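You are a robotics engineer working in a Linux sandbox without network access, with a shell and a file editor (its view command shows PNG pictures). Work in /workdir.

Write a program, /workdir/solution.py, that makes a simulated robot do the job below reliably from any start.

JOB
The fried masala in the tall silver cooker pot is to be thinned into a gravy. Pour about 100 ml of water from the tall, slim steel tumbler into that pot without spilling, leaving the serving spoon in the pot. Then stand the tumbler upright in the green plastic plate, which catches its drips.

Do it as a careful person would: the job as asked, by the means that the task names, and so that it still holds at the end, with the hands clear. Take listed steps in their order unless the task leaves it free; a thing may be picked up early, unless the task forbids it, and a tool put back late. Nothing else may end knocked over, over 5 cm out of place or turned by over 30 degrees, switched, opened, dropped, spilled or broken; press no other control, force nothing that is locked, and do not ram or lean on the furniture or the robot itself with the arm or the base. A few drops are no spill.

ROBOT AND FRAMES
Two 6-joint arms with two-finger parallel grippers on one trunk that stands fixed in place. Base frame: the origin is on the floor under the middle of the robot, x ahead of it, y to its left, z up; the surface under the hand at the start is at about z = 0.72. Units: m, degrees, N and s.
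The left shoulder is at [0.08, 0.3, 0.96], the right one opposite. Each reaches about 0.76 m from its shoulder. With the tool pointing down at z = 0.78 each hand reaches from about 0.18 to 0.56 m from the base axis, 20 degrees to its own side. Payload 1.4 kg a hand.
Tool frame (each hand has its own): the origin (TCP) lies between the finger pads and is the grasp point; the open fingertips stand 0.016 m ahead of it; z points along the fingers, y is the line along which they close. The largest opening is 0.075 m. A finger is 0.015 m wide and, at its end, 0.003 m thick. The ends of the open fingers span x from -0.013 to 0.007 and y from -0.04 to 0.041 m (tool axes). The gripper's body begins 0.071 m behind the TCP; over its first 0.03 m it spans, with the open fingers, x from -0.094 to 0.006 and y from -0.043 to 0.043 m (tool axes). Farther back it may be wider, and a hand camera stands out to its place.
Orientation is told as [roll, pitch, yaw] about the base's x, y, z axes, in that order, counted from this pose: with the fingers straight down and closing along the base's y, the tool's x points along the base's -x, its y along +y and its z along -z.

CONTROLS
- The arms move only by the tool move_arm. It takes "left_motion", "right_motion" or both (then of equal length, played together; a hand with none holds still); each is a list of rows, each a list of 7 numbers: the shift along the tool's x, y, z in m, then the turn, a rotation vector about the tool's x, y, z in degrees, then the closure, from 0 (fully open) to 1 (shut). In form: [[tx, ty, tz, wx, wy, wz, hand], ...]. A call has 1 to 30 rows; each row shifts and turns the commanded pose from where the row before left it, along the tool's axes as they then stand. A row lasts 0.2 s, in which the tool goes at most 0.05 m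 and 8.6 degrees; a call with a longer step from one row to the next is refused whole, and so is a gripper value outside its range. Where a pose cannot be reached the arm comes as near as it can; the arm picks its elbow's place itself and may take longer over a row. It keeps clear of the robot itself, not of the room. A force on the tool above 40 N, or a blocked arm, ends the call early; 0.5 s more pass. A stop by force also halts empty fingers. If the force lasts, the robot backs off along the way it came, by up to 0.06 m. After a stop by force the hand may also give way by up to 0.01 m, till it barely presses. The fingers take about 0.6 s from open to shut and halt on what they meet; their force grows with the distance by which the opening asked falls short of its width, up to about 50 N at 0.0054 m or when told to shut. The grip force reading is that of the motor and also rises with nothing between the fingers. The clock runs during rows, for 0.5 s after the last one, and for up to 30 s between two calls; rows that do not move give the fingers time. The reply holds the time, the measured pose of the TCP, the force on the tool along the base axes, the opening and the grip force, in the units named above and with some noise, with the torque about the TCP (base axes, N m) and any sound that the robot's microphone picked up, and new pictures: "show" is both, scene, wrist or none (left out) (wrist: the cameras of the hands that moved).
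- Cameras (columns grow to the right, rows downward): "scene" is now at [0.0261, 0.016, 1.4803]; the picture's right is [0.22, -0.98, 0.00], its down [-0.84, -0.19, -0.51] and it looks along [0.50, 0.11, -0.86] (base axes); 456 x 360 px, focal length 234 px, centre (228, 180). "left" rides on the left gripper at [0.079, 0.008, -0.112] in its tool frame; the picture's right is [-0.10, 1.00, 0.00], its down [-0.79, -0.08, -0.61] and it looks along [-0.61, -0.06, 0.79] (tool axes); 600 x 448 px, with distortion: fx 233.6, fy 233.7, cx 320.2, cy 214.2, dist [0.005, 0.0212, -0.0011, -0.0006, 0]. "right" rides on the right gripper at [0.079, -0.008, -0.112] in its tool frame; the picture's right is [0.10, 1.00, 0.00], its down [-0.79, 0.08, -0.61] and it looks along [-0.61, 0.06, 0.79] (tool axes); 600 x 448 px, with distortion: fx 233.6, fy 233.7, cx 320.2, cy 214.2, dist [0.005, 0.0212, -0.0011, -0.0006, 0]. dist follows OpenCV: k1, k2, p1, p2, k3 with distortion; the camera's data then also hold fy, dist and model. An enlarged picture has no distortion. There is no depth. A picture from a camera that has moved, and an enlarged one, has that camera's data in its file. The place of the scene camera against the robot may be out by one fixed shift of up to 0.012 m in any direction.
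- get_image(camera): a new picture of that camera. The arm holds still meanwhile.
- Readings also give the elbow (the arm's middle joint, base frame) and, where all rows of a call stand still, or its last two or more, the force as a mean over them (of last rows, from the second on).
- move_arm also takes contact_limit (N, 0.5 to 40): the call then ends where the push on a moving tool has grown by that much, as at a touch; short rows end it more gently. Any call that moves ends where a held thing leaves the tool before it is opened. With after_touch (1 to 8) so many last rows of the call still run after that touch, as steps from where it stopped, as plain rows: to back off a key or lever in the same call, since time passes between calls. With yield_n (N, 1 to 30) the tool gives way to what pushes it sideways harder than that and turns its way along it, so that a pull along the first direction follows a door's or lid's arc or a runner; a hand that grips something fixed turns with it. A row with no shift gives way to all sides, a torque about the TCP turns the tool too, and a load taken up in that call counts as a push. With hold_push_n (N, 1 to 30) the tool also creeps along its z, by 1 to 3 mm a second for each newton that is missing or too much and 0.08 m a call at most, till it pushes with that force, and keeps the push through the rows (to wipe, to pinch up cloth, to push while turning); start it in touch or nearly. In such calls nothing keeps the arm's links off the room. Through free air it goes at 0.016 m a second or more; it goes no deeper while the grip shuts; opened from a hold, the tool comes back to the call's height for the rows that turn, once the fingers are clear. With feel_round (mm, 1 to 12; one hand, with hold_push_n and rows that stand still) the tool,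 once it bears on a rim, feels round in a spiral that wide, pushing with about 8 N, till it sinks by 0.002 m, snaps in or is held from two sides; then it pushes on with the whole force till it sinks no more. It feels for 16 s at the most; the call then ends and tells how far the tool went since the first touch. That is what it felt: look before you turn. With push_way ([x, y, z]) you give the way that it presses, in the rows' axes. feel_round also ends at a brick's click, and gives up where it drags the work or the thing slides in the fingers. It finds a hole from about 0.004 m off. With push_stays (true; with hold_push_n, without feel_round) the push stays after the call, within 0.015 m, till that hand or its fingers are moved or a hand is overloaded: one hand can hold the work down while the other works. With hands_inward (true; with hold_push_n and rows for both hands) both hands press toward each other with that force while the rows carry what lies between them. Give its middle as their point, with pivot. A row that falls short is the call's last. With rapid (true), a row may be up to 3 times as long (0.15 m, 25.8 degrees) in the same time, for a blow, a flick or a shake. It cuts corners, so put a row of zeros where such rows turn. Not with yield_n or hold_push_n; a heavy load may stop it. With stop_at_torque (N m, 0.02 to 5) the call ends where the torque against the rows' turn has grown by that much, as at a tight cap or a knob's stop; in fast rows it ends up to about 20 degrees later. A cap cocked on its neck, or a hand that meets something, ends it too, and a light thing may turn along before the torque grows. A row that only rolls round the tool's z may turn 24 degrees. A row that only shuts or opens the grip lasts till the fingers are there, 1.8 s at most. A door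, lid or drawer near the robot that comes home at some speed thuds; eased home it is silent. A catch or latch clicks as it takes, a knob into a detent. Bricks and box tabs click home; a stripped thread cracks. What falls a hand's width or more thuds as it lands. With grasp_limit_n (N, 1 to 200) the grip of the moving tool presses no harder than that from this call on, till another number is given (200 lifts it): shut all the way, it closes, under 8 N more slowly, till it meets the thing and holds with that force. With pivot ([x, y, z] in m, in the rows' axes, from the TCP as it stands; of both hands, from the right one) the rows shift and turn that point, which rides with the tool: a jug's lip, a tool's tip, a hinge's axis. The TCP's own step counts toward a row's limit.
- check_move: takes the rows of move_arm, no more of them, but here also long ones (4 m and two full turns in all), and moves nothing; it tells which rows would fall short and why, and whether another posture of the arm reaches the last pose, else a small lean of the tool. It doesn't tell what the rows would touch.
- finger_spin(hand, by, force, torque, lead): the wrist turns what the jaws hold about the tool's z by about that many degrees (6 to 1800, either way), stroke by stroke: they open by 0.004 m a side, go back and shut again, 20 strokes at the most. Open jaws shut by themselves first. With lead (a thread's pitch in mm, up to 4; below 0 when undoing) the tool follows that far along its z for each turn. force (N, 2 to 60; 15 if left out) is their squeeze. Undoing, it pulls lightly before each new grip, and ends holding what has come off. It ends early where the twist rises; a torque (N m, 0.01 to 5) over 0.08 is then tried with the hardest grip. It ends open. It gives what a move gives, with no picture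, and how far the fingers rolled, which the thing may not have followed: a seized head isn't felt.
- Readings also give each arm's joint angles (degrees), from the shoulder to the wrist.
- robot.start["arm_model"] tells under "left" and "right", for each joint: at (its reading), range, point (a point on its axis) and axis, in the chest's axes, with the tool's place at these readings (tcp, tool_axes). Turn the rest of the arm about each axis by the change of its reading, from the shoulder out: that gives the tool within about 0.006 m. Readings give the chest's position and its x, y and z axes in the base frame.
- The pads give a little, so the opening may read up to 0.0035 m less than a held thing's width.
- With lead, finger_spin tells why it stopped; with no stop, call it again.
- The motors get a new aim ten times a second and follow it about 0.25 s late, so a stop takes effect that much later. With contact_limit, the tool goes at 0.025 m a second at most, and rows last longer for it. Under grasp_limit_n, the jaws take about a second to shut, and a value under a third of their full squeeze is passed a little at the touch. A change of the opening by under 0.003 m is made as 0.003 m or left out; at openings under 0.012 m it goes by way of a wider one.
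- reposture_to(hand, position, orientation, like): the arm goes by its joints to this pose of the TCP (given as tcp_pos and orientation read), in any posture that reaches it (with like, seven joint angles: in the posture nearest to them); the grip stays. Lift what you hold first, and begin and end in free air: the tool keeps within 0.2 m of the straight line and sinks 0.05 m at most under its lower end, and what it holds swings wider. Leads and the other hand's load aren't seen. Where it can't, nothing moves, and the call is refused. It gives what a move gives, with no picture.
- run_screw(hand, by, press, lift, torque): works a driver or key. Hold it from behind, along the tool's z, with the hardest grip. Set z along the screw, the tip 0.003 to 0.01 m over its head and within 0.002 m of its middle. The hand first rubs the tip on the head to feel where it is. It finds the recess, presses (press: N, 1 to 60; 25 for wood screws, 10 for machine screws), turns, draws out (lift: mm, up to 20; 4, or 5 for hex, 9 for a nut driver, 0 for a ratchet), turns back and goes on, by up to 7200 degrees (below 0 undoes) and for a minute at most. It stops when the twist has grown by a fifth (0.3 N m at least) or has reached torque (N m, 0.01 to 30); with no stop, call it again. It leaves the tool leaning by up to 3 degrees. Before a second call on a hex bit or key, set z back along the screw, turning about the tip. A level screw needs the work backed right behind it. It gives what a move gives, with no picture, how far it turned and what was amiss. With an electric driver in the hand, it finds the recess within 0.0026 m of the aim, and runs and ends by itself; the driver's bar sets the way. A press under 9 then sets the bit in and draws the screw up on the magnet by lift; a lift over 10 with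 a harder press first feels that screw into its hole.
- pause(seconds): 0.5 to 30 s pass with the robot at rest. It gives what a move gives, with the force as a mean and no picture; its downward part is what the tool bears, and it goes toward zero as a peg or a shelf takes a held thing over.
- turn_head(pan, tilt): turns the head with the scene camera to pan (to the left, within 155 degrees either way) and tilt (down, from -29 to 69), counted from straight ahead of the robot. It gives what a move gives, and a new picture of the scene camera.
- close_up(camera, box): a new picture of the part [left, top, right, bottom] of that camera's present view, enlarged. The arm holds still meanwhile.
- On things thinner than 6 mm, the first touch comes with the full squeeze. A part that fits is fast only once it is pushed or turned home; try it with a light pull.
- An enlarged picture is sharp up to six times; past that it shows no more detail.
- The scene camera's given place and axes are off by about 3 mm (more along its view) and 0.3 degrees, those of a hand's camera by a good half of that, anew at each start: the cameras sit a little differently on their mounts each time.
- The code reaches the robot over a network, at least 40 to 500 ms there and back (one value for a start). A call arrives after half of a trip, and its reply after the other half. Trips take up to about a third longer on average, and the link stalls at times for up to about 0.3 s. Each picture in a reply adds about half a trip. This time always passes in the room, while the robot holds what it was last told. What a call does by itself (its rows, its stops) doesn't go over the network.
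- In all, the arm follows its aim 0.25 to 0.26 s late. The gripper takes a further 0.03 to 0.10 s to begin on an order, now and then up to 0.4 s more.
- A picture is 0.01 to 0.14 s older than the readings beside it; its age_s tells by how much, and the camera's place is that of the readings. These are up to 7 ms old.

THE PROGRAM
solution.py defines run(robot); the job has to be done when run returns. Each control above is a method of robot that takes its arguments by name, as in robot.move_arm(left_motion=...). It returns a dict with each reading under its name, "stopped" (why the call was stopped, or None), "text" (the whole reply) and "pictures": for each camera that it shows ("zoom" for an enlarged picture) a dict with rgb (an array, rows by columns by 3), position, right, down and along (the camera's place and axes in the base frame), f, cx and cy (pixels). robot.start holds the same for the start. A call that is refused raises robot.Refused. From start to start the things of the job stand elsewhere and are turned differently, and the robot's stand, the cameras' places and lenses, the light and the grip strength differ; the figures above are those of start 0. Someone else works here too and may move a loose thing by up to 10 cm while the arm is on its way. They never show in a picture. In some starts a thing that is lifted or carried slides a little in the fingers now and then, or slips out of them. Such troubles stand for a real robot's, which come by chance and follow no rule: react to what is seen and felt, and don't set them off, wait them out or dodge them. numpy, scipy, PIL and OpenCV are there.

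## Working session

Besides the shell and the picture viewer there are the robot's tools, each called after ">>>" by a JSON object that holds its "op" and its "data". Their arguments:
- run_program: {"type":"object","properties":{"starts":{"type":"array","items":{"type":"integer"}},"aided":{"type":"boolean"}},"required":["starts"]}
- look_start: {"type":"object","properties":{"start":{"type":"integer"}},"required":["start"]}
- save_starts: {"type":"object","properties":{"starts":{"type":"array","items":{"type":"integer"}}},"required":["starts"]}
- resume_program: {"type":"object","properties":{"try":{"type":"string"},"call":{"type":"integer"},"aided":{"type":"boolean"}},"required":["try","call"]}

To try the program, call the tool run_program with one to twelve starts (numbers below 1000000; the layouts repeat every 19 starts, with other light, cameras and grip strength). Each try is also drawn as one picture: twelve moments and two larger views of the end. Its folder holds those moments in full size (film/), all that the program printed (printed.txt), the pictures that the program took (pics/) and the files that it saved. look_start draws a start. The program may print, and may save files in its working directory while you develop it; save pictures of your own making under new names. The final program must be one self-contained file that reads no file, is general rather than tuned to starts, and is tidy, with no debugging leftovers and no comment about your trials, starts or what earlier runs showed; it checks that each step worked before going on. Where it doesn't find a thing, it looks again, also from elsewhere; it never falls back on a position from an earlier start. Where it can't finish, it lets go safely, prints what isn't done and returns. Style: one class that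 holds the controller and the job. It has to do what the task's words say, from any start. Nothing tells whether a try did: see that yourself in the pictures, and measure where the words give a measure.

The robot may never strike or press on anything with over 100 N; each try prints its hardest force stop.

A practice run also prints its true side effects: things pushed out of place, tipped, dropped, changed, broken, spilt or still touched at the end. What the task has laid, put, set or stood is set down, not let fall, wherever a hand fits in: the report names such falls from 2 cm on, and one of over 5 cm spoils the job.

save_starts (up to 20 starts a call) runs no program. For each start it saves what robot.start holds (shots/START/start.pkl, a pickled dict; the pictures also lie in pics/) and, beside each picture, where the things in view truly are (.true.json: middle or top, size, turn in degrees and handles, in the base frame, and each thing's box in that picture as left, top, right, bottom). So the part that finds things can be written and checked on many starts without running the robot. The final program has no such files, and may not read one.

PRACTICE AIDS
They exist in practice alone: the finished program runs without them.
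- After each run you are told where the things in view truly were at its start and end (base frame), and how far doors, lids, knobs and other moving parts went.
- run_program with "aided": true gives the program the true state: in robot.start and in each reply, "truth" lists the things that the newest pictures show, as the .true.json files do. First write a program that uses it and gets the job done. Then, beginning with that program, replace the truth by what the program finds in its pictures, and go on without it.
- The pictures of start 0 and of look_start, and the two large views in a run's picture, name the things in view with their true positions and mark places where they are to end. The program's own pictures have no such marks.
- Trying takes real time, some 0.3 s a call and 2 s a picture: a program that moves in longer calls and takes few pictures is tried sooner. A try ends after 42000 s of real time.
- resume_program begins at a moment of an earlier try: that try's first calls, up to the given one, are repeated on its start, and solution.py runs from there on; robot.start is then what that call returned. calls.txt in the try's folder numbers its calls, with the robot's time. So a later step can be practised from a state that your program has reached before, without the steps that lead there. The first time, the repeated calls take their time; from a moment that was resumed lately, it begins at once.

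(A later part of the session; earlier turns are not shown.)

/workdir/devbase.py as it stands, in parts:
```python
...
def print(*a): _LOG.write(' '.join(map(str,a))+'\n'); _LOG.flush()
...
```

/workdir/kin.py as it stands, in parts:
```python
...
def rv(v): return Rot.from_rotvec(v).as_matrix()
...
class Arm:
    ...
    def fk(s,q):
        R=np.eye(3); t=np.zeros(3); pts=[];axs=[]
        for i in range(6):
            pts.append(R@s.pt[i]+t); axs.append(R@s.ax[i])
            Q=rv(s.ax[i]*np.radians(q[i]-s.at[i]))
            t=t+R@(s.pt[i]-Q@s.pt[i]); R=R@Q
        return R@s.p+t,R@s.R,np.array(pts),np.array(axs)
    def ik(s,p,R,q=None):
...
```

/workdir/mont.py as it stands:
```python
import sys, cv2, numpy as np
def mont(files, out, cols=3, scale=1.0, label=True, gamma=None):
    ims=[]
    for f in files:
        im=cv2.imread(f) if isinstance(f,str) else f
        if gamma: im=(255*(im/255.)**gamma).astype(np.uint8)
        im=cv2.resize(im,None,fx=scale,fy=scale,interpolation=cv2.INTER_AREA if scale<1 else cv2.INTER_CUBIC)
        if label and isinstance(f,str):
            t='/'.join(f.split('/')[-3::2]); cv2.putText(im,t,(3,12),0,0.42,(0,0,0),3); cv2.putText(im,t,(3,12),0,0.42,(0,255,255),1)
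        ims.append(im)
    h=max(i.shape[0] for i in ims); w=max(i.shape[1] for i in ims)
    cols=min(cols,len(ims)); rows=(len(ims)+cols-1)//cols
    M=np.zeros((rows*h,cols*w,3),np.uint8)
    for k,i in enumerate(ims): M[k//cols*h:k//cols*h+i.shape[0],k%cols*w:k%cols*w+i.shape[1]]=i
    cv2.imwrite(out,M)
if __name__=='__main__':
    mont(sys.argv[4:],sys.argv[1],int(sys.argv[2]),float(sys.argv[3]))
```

>>> {"op": "run_program", "data": {"starts": [10,11,12,13,14,15,16,17,18], "aided": true}}

```text
start 10: the program ran to its end; ended at 7 s after 7 calls; force stops 0; side effects: none; picture: runs/006_start10/film.png
truly, at the start (base frame, m): steel tumbler middle [0.587, 0.052, 0.784], turned 142.0 degrees; pressure cooker pot middle [0.58, 0.25, 0.788], turned 90.0 degrees; green plastic plate middle [0.514, -0.22, 0.729], turned 77.0 degrees; steel serving spoon middle [0.597, 0.282, 0.812], turned 61.0 degrees; eggshell half middle [0.729, 0.109, 0.732], turned -150.0 degrees; aluminium cover plate middle [0.808, -0.265, 0.801], turned -90.0 degrees; eggshell half middle [0.776, 0.189, 0.732], turned 110.0 degrees; eggshell half middle [0.763, 0.143, 0.732], turned 160.0 degrees; black iron pot middle [0.808, -0.265, 0.764], turned -90.0 degrees
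truly, at the end (base frame, m): steel tumbler middle [0.587, 0.052, 0.784], turned 142.0 degrees; pressure cooker pot middle [0.58, 0.25, 0.788], turned 90.0 degrees; green plastic plate middle [0.514, -0.22, 0.729], turned 77.0 degrees; steel mixing bowl middle [0.78, -0.57, 0.751], turned -90.0 degrees; steel serving spoon middle [0.597, 0.282, 0.812], turned 61.0 degrees

start 11: the program ran to its end; ended at 5 s after 7 calls; force stops 0; side effects: none; picture: runs/006_start11/film.png
truly, at the start (base frame, m): steel tumbler middle [0.56, 0.036, 0.784], turned 56.0 degrees; pressure cooker pot middle [0.63, 0.25, 0.788], turned 90.0 degrees; green plastic plate middle [0.583, -0.18, 0.729], turned -162.0 degrees; steel serving spoon middle [0.647, 0.282, 0.812], turned 61.0 degrees
truly, at the end (base frame, m): steel tumbler middle [0.56, 0.036, 0.784], turned 56.0 degrees; pressure cooker pot middle [0.63, 0.25, 0.788], turned 90.0 degrees; green plastic plate middle [0.583, -0.18, 0.729], turned -162.0 degrees

start 12: the program ran to its end; ended at 7 s after 7 calls; force stops 0; side effects: none; picture: runs/006_start12/film.png
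truly, at the start (base frame, m): steel tumbler middle [0.51, 0.035, 0.784], turned 86.0 degrees; pressure cooker pot middle [0.58, 0.2, 0.788], turned 90.0 degrees; green plastic plate middle [0.496, -0.228, 0.729], turned -122.0 degrees; steel serving spoon middle [0.597, 0.232, 0.812], turned 61.0 degrees; aluminium cover plate middle [0.808, -0.315, 0.801], turned -90.0 degrees; matchbox middle [0.772, 0.428, 0.727], turned -42.0 degrees; black iron pot middle [0.808, -0.315, 0.764], turned -90.0 degrees; soya chunk middle [0.769, -0.132, 0.728], turned -171.0 degrees; eggshell half middle [0.729, 0.059, 0.732], turned -150.0 degrees; eggshell half middle [0.776, 0.139, 0.732], turned 110.0 degrees; soya chunk middle [0.789, -0.154, 0.728], turned 108.0 degrees; open soya chunk packet middle [0.785, -0.146, 0.734]; eggshell half middle [0.763, 0.093, 0.732], turned 160.0 degrees
truly, at the end (base frame, m): steel tumbler middle [0.51, 0.035, 0.784], turned 86.0 degrees; pressure cooker pot middle [0.58, 0.2, 0.788], turned 90.0 degrees; green plastic plate middle [0.496, -0.228, 0.729], turned -122.0 degrees; aluminium cover plate middle [0.808, -0.315, 0.801], turned -90.0 degrees; steel mixing bowl middle [0.78, -0.62, 0.751], turned -90.0 degrees

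start 13: the program ran to its end; ended at 7 s after 7 calls; force stops 0; side effects: none; picture: runs/006_start13/film.png
truly, at the start (base frame, m): steel tumbler middle [0.424, -0.067, 0.784], turned -8.0 degrees; pressure cooker pot middle [0.53, 0.2, 0.788], turned 90.0 degrees; green plastic plate middle [0.473, -0.251, 0.729], turned 154.0 degrees; steel serving spoon middle [0.547, 0.232, 0.812], turned 61.0 degrees; aluminium cover plate middle [0.758, -0.315, 0.801], turned -90.0 degrees; matchbox middle [0.722, 0.428, 0.727], turned -42.0 degrees; black iron pot middle [0.758, -0.315, 0.764], turned -90.0 degrees; soya chunk middle [0.719, -0.132, 0.728], turned -171.0 degrees; eggshell half middle [0.726, 0.139, 0.732], turned 110.0 degrees; soya chunk middle [0.739, -0.154, 0.728], turned 108.0 degrees; open soya chunk packet middle [0.735, -0.146, 0.734]; eggshell half middle [0.679, 0.059, 0.732], turned -150.0 degrees; eggshell half middle [0.713, 0.093, 0.732], turned 160.0 degrees; soya chunk middle [0.739, -0.133, 0.727], turned 52.0 degrees; soya chunk middle [0.757, -0.152, 0.729], turned 11.0 degrees; eggshell half middle [0.773, 0.159, 0.732], turned -40.0 degrees
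truly, at the end (base frame, m): steel tumbler middle [0.424, -0.067, 0.784], turned -8.0 degrees; pressure cooker pot middle [0.53, 0.2, 0.788], turned 90.0 degrees; green plastic plate middle [0.473, -0.251, 0.729], turned 154.0 degrees; aluminium cover plate middle [0.758, -0.315, 0.801], turned -90.0 degrees; steel mixing bowl middle [0.73, -0.62, 0.751], turned -90.0 degrees; black iron pot middle [0.758, -0.315, 0.764], turned -90.0 degrees; steel serving spoon middle [0.547, 0.232, 0.812], turned 61.0 degrees

start 14: the program ran to its end; ended at 8 s after 7 calls; force stops 0; side effects: none; picture: runs/006_start14/film.png
truly, at the start (base frame, m): steel tumbler middle [0.564, -0.002, 0.784], turned -164.0 degrees; pressure cooker pot middle [0.63, 0.2, 0.788], turned 90.0 degrees; green plastic plate middle [0.548, -0.149, 0.729], turned -11.0 degrees; steel serving spoon middle [0.647, 0.232, 0.812], turned 61.0 degrees
truly, at the end (base frame, m): steel tumbler middle [0.564, -0.002, 0.784], turned -164.0 degrees; pressure cooker pot middle [0.63, 0.2, 0.788], turned 90.0 degrees; green plastic plate middle [0.548, -0.149, 0.729], turned -11.0 degrees

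start 15: the program ran to its end; ended at 6 s after 7 calls; force stops 0; side effects: none; picture: runs/006_start15/film.png
truly, at the start (base frame, m): steel tumbler middle [0.496, 0.045, 0.784], turned -155.0 degrees; pressure cooker pot middle [0.58, 0.25, 0.788], turned 90.0 degrees; green plastic plate middle [0.568, -0.235, 0.729], turned -11.0 degrees; steel serving spoon middle [0.597, 0.282, 0.812], turned 61.0 degrees; eggshell half middle [0.729, 0.109, 0.732], turned -150.0 degrees; aluminium cover plate middle [0.808, -0.265, 0.801], turned -90.0 degrees; eggshell half middle [0.776, 0.189, 0.732], turned 110.0 degrees; eggshell half middle [0.763, 0.143, 0.732], turned 160.0 degrees; black iron pot middle [0.808, -0.265, 0.764], turned -90.0 degrees; spent match middle [0.725, 0.06, 0.721], turned -35.0 degrees
truly, at the end (base frame, m): steel tumbler middle [0.496, 0.045, 0.784], turned -155.0 degrees; pressure cooker pot middle [0.58, 0.25, 0.788], turned 90.0 degrees; green plastic plate middle [0.568, -0.235, 0.729], turned -11.0 degrees; steel serving spoon middle [0.597, 0.282, 0.812], turned 61.0 degrees; steel mixing bowl middle [0.78, -0.57, 0.751], turned -90.0 degrees

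start 16: the program ran to its end; ended at 7 s after 7 calls; force stops 0; side effects: none; picture: runs/006_start16/film.png
truly, at the start (base frame, m): steel tumbler middle [0.573, -0.004, 0.784], turned -100.0 degrees; pressure cooker pot middle [0.58, 0.25, 0.788], turned 90.0 degrees; green plastic plate middle [0.553, -0.247, 0.729], turned -162.0 degrees; steel serving spoon middle [0.597, 0.282, 0.812], turned 61.0 degrees; eggshell half middle [0.729, 0.109, 0.732], turned -150.0 degrees; aluminium cover plate middle [0.808, -0.265, 0.801], turned -90.0 degrees; eggshell half middle [0.776, 0.189, 0.732], turned 110.0 degrees; eggshell half middle [0.763, 0.143, 0.732], turned 160.0 degrees; black iron pot middle [0.808, -0.265, 0.764], turned -90.0 degrees
truly, at the end (base frame, m): steel tumbler middle [0.573, -0.004, 0.784], turned -100.0 degrees; pressure cooker pot middle [0.58, 0.25, 0.788], turned 90.0 degrees; green plastic plate middle [0.553, -0.247, 0.729], turned -162.0 degrees; steel mixing bowl middle [0.78, -0.57, 0.751], turned -90.0 degrees; steel serving spoon middle [0.597, 0.282, 0.812], turned 61.0 degrees; aluminium cover plate middle [0.808, -0.265, 0.801], turned -90.0 degrees

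start 17: the program ran to its end; ended at 5 s after 7 calls; force stops 0; side effects: none; picture: runs/006_start17/film.png
truly, at the start (base frame, m): steel tumbler middle [0.554, 0.017, 0.784], turned -152.0 degrees; pressure cooker pot middle [0.58, 0.2, 0.788], turned 90.0 degrees; green plastic plate middle [0.569, -0.342, 0.729], turned 17.0 degrees; steel serving spoon middle [0.597, 0.232, 0.812], turned 61.0 degrees; aluminium cover plate middle [0.808, -0.315, 0.801], turned -90.0 degrees; matchbox middle [0.772, 0.428, 0.727], turned -42.0 degrees; black iron pot middle [0.808, -0.315, 0.764], turned -90.0 degrees; soya chunk middle [0.769, -0.132, 0.728], turned -171.0 degrees; eggshell half middle [0.729, 0.059, 0.732], turned -150.0 degrees; soya chunk middle [0.789, -0.154, 0.728], turned 108.0 degrees; eggshell half middle [0.776, 0.139, 0.732], turned 110.0 degrees; open soya chunk packet middle [0.785, -0.146, 0.734]
truly, at the end (base frame, m): steel tumbler middle [0.554, 0.017, 0.784], turned -152.0 degrees; pressure cooker pot middle [0.58, 0.2, 0.788], turned 90.0 degrees; green plastic plate middle [0.569, -0.342, 0.729], turned 17.0 degrees; aluminium cover plate middle [0.808, -0.315, 0.801], turned -90.0 degrees; steel mixing bowl middle [0.78, -0.62, 0.751], turned -90.0 degrees; black iron pot middle [0.808, -0.315, 0.764], turned -90.0 degrees

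start 18: the program ran to its end; ended at 6 s after 7 calls; force stops 0; side effects: none; picture: runs/006_start18/film.png
truly, at the start (base frame, m): steel tumbler middle [0.644, -0.075, 0.784], turned -160.0 degrees; pressure cooker pot middle [0.58, 0.25, 0.788], turned 90.0 degrees; green plastic plate middle [0.527, -0.258, 0.729], turned 8.0 degrees; steel serving spoon middle [0.597, 0.282, 0.812], turned 61.0 degrees; eggshell half middle [0.729, 0.109, 0.732], turned -150.0 degrees; aluminium cover plate middle [0.808, -0.265, 0.801], turned -90.0 degrees; eggshell half middle [0.776, 0.189, 0.732], turned 110.0 degrees; eggshell half middle [0.763, 0.143, 0.732], turned 160.0 degrees; black iron pot middle [0.808, -0.265, 0.764], turned -90.0 degrees
truly, at the end (base frame, m): steel tumbler middle [0.644, -0.075, 0.784], turned -160.0 degrees; pressure cooker pot middle [0.58, 0.25, 0.788], turned 90.0 degrees; green plastic plate middle [0.527, -0.258, 0.729], turned 8.0 degrees; steel mixing bowl middle [0.78, -0.57, 0.751], turned -90.0 degrees; steel serving spoon middle [0.597, 0.282, 0.812], turned 61.0 degrees
```

```bash
cd /workdir; python3 - <<'E'
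import pickle,glob,numpy as np,cv2
from mont import mont
ims=[]
for i in range(19):
    L=pickle.load(open(glob.glob(f'runs/00[56]_start{i}/log.pkl')[0],'rb'))
    e=[x for x in L if x['tag']=='tumbler'][0]; im=e['pics']['zoom']['rgb'][60:300,138:318,::-1].copy()
    cv2.putText(im,str(i),(3,14),0,0.5,(0,255,255),1); ims.append(im)
mont(ims,'pics/a.png',7,1.3)
E
```

```text
(no output)
```

View /workdir/pics/a.png

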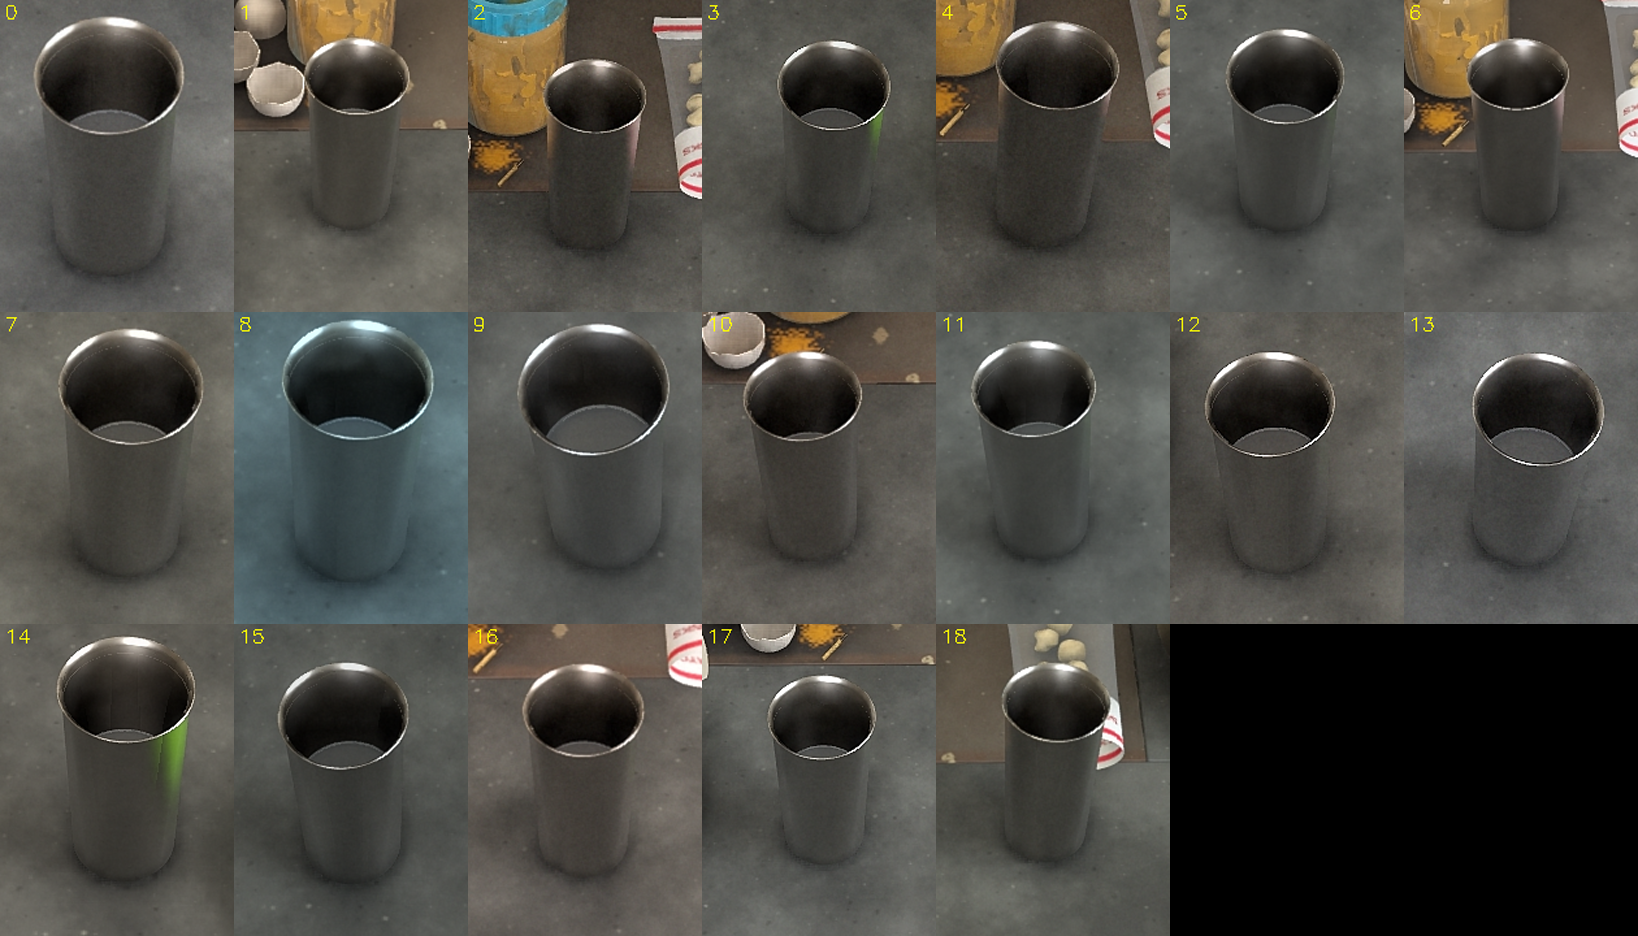

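```bash
cd /workdir; cat > vis.py <<'E'
import numpy as np, cv2, pickle, glob
from scipy import ndimage, optimize
def project(pic,P):
    d=np.asarray(P)-pic['position']; z=np.maximum(d@pic['along'],1e-4)
    x,y=d@pic['right']/z,d@pic['down']/z
    if pic.get('dist') is not None:
        k1,k2,p1,p2,k3=pic['dist']; r=x*x+y*y; g=1+r*(k1+r*(k2+r*k3))
        x,y=x*g+2*p1*x*y+p2*(r+2*x*x),y*g+p1*(r+2*y*y)+2*p2*x*y
    return np.stack([pic['cx']+pic['f']*x,pic['cy']+pic.get('fy',pic['f'])*y],-1)
def sample(im,uv):
    uv=np.asarray(uv,np.float32)-0.5
    return ndimage.map_coordinates(im,[uv[...,1],uv[...,0]],order=1,mode='constant',cval=np.nan)
def gray(pic,s=0.0):
    g=pic['rgb'].astype(np.float32).mean(2)
    return np.log((cv2.GaussianBlur(g,(0,0),s) if s else g)+12)
def plan_view(pic,im,z,xr,yr,step):
    X,Y=np.meshgrid(np.arange(*xr,step),np.arange(*yr,step),indexing='ij')
    return X,Y,sample(im,project(pic,np.stack([X,Y,np.full_like(X,z)],-1)))
def load(pat):
    return pickle.load(open(glob.glob(f'runs/{pat}/log.pkl')[0],'rb'))
def get(L,tag,cam='zoom'):
    return [x for x in L if x['tag']==tag][0]['pics'][cam]
def truth(L,name):
    for e in L:
        for t in e['truth'] or []:
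            if t['name']==name: return t
E
python3 - <<'E'
from vis import *
from mont import mont
ims=[]
for i in [6,9,8]:
    L=load(f'00[56]_start{i}'); p=get(L,'area'); ims.append(p['rgb'][...,::-1])
for i in [6,9,8]:
    L=load(f'00[56]_start{i}'); p=get(L,'pot'); c=truth(L,'pressure cooker pot')['centre']
    X,Y,V=plan_view(p,p['rgb'].mean(2),0.855,(c[0]-.13,c[0]+.13),(c[1]-.13,c[1]+.13),0.26/360)
    im=cv2.cvtColor(np.nan_to_num(V)[::-1,::-1].astype(np.uint8),cv2.COLOR_GRAY2BGR)
    for r in (0.09,0.11): cv2.circle(im,(180,180),int(r/0.26*360),(0,0,255),1)
    ims.append(im)
mont(ims,'pics/a.png',3,1.1)
E
```

```text
(no output)
```

View /workdir/pics/a.png

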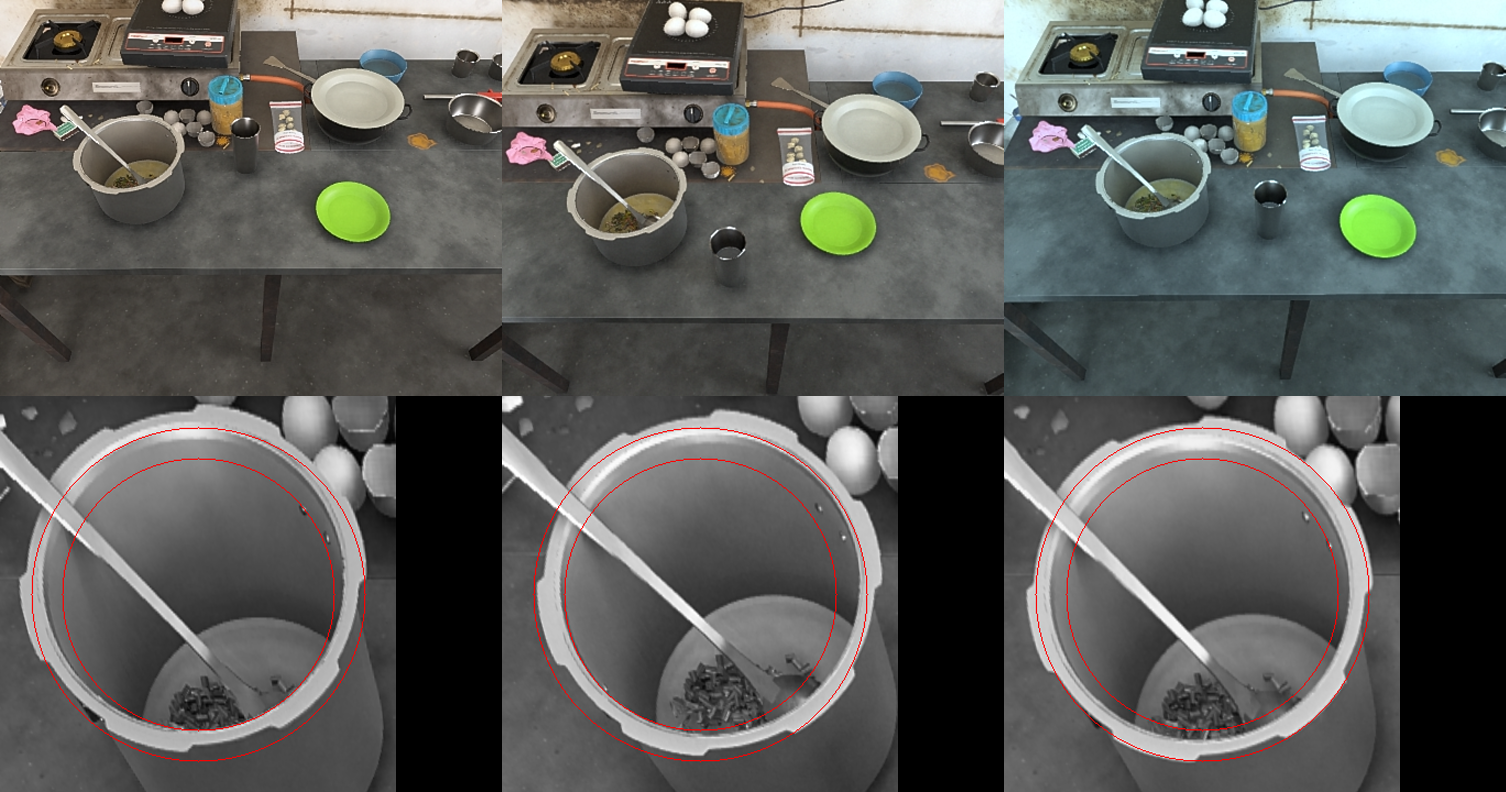

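```bash
cd /workdir; cat >> vis.py <<'E'
def ring_scores(pic,im,centres,z,radii,n=48):
    a=np.arange(n)*2*np.pi/n; ring=np.c_[np.cos(a),np.sin(a),0*a]
    C=np.c_[centres,np.full(len(centres),z)][:,None]
    return [sample(im,project(pic,C+r*ring)) for r in radii]
def grid(mid,half,step):
    xs=mid[0]+np.arange(-half[0],half[0]+step/2,step); ys=mid[1]+np.arange(-half[1],half[1]+step/2,step)
    return np.stack(np.meshgrid(xs,ys,indexing='ij'),-1).reshape(-1,2)
def pot_score(pic,im,G):
    i,m,o=ring_scores(pic,im,G,0.855,[0.092,0.1035,0.118])
    return np.nan_to_num(np.clip(m-np.maximum(i,o),0,0.3)).mean(1)/0.3
def tum_score(pic,im,G,fine):
    i,m,o=ring_scores(pic,im,G,0.848,[0.0275,0.032,0.0365] if fine else [0.024,0.0315,0.038],32 if not fine else 64)
    if fine: return np.nan_to_num(np.clip(m-np.maximum(i,o),0,0.5)).mean(1)/0.5
    return np.nan_to_num(np.clip(m-i,0,0.6)/0.6*0.5+np.clip(o-i,-.2,0.4)/0.4*0.25+np.clip(m-o,0,0.15)/0.15*0.25).mean(1)
def peaks(G,s,sep,n):
    out=[]; s=s.copy()
    for k in range(n):
        j=s.argmax(); out.append((G[j],s[j])); s[np.linalg.norm(G-G[j],axis=1)<sep]=-1
    return out
def centroid(G,s,w=0.04):
    k=np.clip(s-(s.max()-w),0,None); return (G*k[:,None]).sum(0)/k.sum(),s.max()
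def green(pic):
    r,g,b=np.moveaxis(cv2.GaussianBlur(pic['rgb'],(0,0),0.7).astype(np.float32),2,0)
    return np.clip((g-np.maximum(r,b))/(g+30),-1,1)
def plate_score(pic,im,G):
    i,o=ring_scores(pic,im,G,0.739,[0.076,0.084])
    return np.nan_to_num(np.clip(i-o,-1,1)).mean(1)
E
cat > t3.py <<'E'
from vis import *
import time
np.set_printoptions(precision=1,suppress=True,linewidth=170)
E=[]
for i in range(19):
    L=load(f'00[56]_start{i}'); p=get(L,'area'); t0=time.time()
    tp,tt,tl=[np.array(truth(L,n)['centre'][:2]) for n in['pressure cooker pot','steel tumbler','green plastic plate']]
    im=gray(p,0.6); G=grid((0.58,0),(0.27,0.5),0.005); pk=peaks(G,pot_score(p,im,G),0.04,2)
    q=get(L,'pot'); G=grid(pk[0][0],(0.012,0.012),0.001); c,s=centroid(G,pot_score(q,gray(q,0.8),G))
    G=grid((0.56,0),(0.26,0.42),0.003); tk=peaks(G,tum_score(p,gray(p),G,False),0.02,2)
    q=get(L,'tumbler'); G=grid(tk[0][0],(0.008,0.008),0.0005); c2,s2=centroid(G,tum_score(q,gray(q,0.6),G,True))
    G=grid((0.56,0),(0.26,0.5),0.005); m=lambda p:np.clip((green(p)-0.08)/0.08,0,1); lk=peaks(G,plate_score(p,m(p),G),0.04,2)
    q=get(L,'plate'); G=grid(lk[0][0],(0.012,0.012),0.001); c3,s3=centroid(G,plate_score(q,m(q),G))
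    e=np.r_[c-tp,c2-tt,c3-tl]*1000; E.append(e)
    print(i,e,'pot %.2f %.2f %.2f'%(pk[0][1],pk[1][1],s),'tum %.2f %.2f %.2f'%(tk[0][1],tk[1][1],s2),'plate %.2f %.2f %.2f g=%.2f'%(lk[0][1],lk[1][1],s3,np.median(green(q)[160:200,210:250])),'%.1fs'%(time.time()-t0))
print(np.mean(E,0),np.std(E,0))
E
python3 t3.py
```

```text
0 [-2.4  5.  -1.   1.  -3.4  2.2] pot 0.92 0.23 0.94 tum 0.70 0.53 0.53 plate 0.54 0.07 1.00 g=0.23 0.8s
1 [ 7.4  2.  11.9 -0.9  9.2 -2.9] pot 0.87 0.25 0.92 tum 0.74 0.54 0.61 plate 0.59 0.09 1.00 g=0.23 0.6s
2 [-8.1 -2.6 -4.8 -2.2 -6.1 -1.2] pot 0.91 0.24 0.96 tum 0.69 0.57 0.57 plate 0.84 0.08 1.00 g=0.23 0.7s
3 [ 4.5 -8.4  6.1 -9.8  4.8 -9.3] pot 0.92 0.24 0.95 tum 0.61 0.54 0.58 plate 0.62 0.09 1.00 g=0.25 0.8s
4 [6.7 3.7 9.2 1.7 6.4 2.1] pot 0.88 0.27 0.93 tum 0.70 0.56 0.64 plate 0.75 0.08 1.00 g=0.24 0.6s
5 [13.8  3.7 12.6  0.2 11.  -0.5] pot 0.89 0.23 0.94 tum 0.68 0.55 0.49 plate 0.51 0.08 0.98 g=0.26 1.2s
6 [ 6.5  2.2 10.5 -0.6  7.4 -1.8] pot 0.86 0.24 0.93 tum 0.68 0.55 0.53 plate 0.55 0.08 0.99 g=0.24 1.5s
7 [-1.5 -5.1  2.4 -3.9  1.  -3.5] pot 0.90 0.23 0.95 tum 0.73 0.56 0.56 plate 0.75 0.08 1.00 g=0.23 1.1s
8 [-0.7  0.3  3.2 -1.4  2.7 -1.1] pot 0.91 0.23 0.94 tum 0.73 0.54 0.59 plate 0.48 0.08 1.00 g=0.37 0.8s
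9 [  3.9  -7.9   4.7  -8.1   4.3 -10.3] pot 0.93 0.24 0.95 tum 0.73 0.56 0.52 plate 0.51 0.08 0.98 g=0.26 1.2s
10 [ 0.2  9.4  2.3  6.3 -0.6  5.1] pot 0.93 0.23 0.94 tum 0.70 0.55 0.59 plate 0.64 0.07 1.00 g=0.23 0.9s
11 [0.  7.9 3.7 7.3 2.  7.1] pot 0.88 0.22 0.93 tum 0.70 0.49 0.53 plate 0.49 0.08 0.99 g=0.28 1.0s
12 [-7.2  3.5 -4.7  4.3 -7.2  5.7] pot 0.89 0.24 0.96 tum 0.64 0.57 0.60 plate 0.83 0.07 1.00 g=0.24 0.9s
13 [-3.3 -4.  -2.2 -5.6 -4.4 -4.2] pot 0.93 0.28 0.94 tum 0.62 0.60 0.50 plate 0.74 0.07 1.00 g=0.26 0.9s
14 [ 2.  -7.6  5.  -5.9  3.  -4.1] pot 0.87 0.26 0.93 tum 0.68 0.56 0.56 plate 0.82 0.10 1.00 g=0.23 0.7s
15 [-4.5  2.9 -1.8  1.8 -2.3  2.8] pot 0.92 0.24 0.94 tum 0.71 0.55 0.54 plate 0.55 0.08 1.00 g=0.26 0.6s
16 [-1.8  3.7  1.6  0.6 -0.  -1.5] pot 0.87 0.24 0.94 tum 0.74 0.53 0.59 plate 0.58 0.07 0.99 g=0.22 1.0s
17 [-0.6 -2.8  2.2 -4.2  2.4 -5.2] pot 0.91 0.24 0.95 tum 0.65 0.57 0.59 plate 0.56 0.07 0.99 g=0.26 0.7s
18 [2.3 2.2 8.5 2.6 7.9 1. ] pot 0.89 0.23 0.94 tum 0.75 0.54 0.55 plate 0.56 0.08 0.99 g=0.26 0.6s
[ 0.9  0.4  3.7 -0.9  2.  -1. ] [5.2 5.1 5.1 4.5 5.  4.5]
```

```bash
cd /workdir; cat > t4.py <<'E'
from kin import *
import re
np.set_printoptions(precision=2,suppress=True,linewidth=170)
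s=pickle.load(open('shots/3/start.pkl','rb'))
A=Arm(s['arm_model']['right'],np.array(s['chest position']))
for l in open('runs/004_start3/printed.txt'):
    m=re.match(r'(\w+) t=\S+ p=\[(.*?)\] err=\[(.*?)\] rot=\[(.*?)\].*q=\[(.*?)\]',l)
    if not m or m[1]=='watch': continue
    if m[1]=='tilt0': break
    p,e,r=[np.array(m[i].split(),float) for i in(2,3,4)]; q=np.array(eval(m[5]))[[0,1,3,4,5,6]]
    pf,Rf,pts,ax=A.fk(q)
    qc,err=A.ik(pf-e/1000,rv(-np.radians(r))@Rf,q)
    tau=np.einsum('ij,ij->i',np.cross(pf-pts,[0,0,-1.]),ax)
    print(m[1].ljust(7),'fk err',(pf-p)*1000,'dq',q-qc,'lever',tau,round(err,4))
E
python3 t4.py
```

```text
pre0    fk err [ 0.31 -0.46 -0.22] dq [-0.08 -0.43 -0.02  0.59  0.03 -0.02] lever [0.   0.41 0.36 0.2  0.   0.  ] 0.0
pre     fk err [ 0.35 -0.04  0.39] dq [ 0.06 -0.68  0.39  0.78  0.16  0.02] lever [ 0.    0.46  0.3   0.2  -0.    0.  ] 0.0
at      fk err [ 0.16 -0.02  0.08] dq [ 0.25 -0.84  0.25 -0.03  0.28 -0.03] lever [ 0.    0.52  0.33  0.2  -0.    0.  ] 0.0
shut    fk err [ 0.25 -0.1   0.42] dq [ 0.14 -0.63  0.19  0.05  0.54  0.11] lever [ 0.    0.52  0.33  0.2  -0.    0.  ] 0.0
lift    fk err [-0.11  0.15  0.19] dq [0.11 1.7  0.39 2.57 0.28 0.13] lever [ 0.    0.51  0.34  0.2  -0.   -0.  ] 0.0
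over    fk err [ 0.29 -0.12  0.37] dq [-0.19  3.87 -5.62  7.61  1.99  1.  ] lever [ 0.    0.69  0.43  0.19  0.02 -0.  ] 0.0142
tilt20  fk err [-0.12  0.15 -0.08] dq [-0.18  3.25 -4.04  6.78  1.03  1.26] lever [0.   0.69 0.45 0.2  0.01 0.01] 0.0112
tilt40  fk err [ 0.55 -0.26  1.  ] dq [ 0.01 -6.5  17.56 -5.36  1.37  1.62] lever [ 0.    0.69  0.46  0.2  -0.    0.03] 0.0001
tilt50  fk err [ 0.11  0.02 -0.15] dq [ 0.05 -4.17 12.16 -2.07  1.17  1.67] lever [ 0.    0.69  0.46  0.21 -0.01  0.03] 0.0
tilt56  fk err [0.18 0.01 0.05] dq [ 0.14 -3.25 10.38 -1.21  1.29  1.69] lever [ 0.    0.69  0.46  0.21 -0.02  0.04] 0.0
tilt60  fk err [ 0.13 -0.33 -0.01] dq [ 0.1  -2.83  9.11 -1.01  0.99  1.62] lever [ 0.    0.69  0.46  0.21 -0.02  0.04] 0.0001
tilt63  fk err [-0.23  0.28  0.41] dq [ 0.15 -2.64  8.82 -0.12  1.35  1.93] lever [ 0.    0.69  0.46  0.21 -0.02  0.04] 0.0001
tilt66  fk err [-0.18  0.21 -0.16] dq [-0.07 -2.95  8.72 -0.21  0.82  1.66] lever [ 0.    0.69  0.46  0.21 -0.02  0.04] 0.0001
tilt69  fk err [ 0.25 -0.28  0.17] dq [ 0.   -3.25  7.89 -0.04  0.84  1.6 ] lever [ 0.    0.69  0.46  0.22 -0.02  0.04] 0.0001
tilt72  fk err [-0.42  0.37  0.45] dq [ 0.18 -3.67  7.19  0.16  1.38  1.85] lever [ 0.    0.69  0.46  0.22 -0.02  0.04] 0.0
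tilt75  fk err [-0.05  0.29  0.31] dq [ 0.22 -3.77  7.18 -0.21  1.65  1.5 ] lever [ 0.    0.69  0.46  0.22 -0.02  0.04] 0.0
tilt78  fk err [-0.1   0.06 -0.71] dq [ 0.04 -3.58  6.75 -0.53  1.11  1.34] lever [ 0.    0.69  0.45  0.22 -0.02  0.04] 0.0
tilt65  fk err [ 0.53 -0.57 -0.07] dq [ 0.4  -2.42  8.65 -2.25  1.69  0.9 ] lever [ 0.    0.68  0.45  0.21 -0.02  0.04] 0.0001
tilt40  fk err [ 0.34 -0.08  0.3 ] dq [  0.34 -10.2   22.2   -9.25   2.03   0.72] lever [ 0.    0.69  0.46  0.21 -0.    0.03] 0.0002
```

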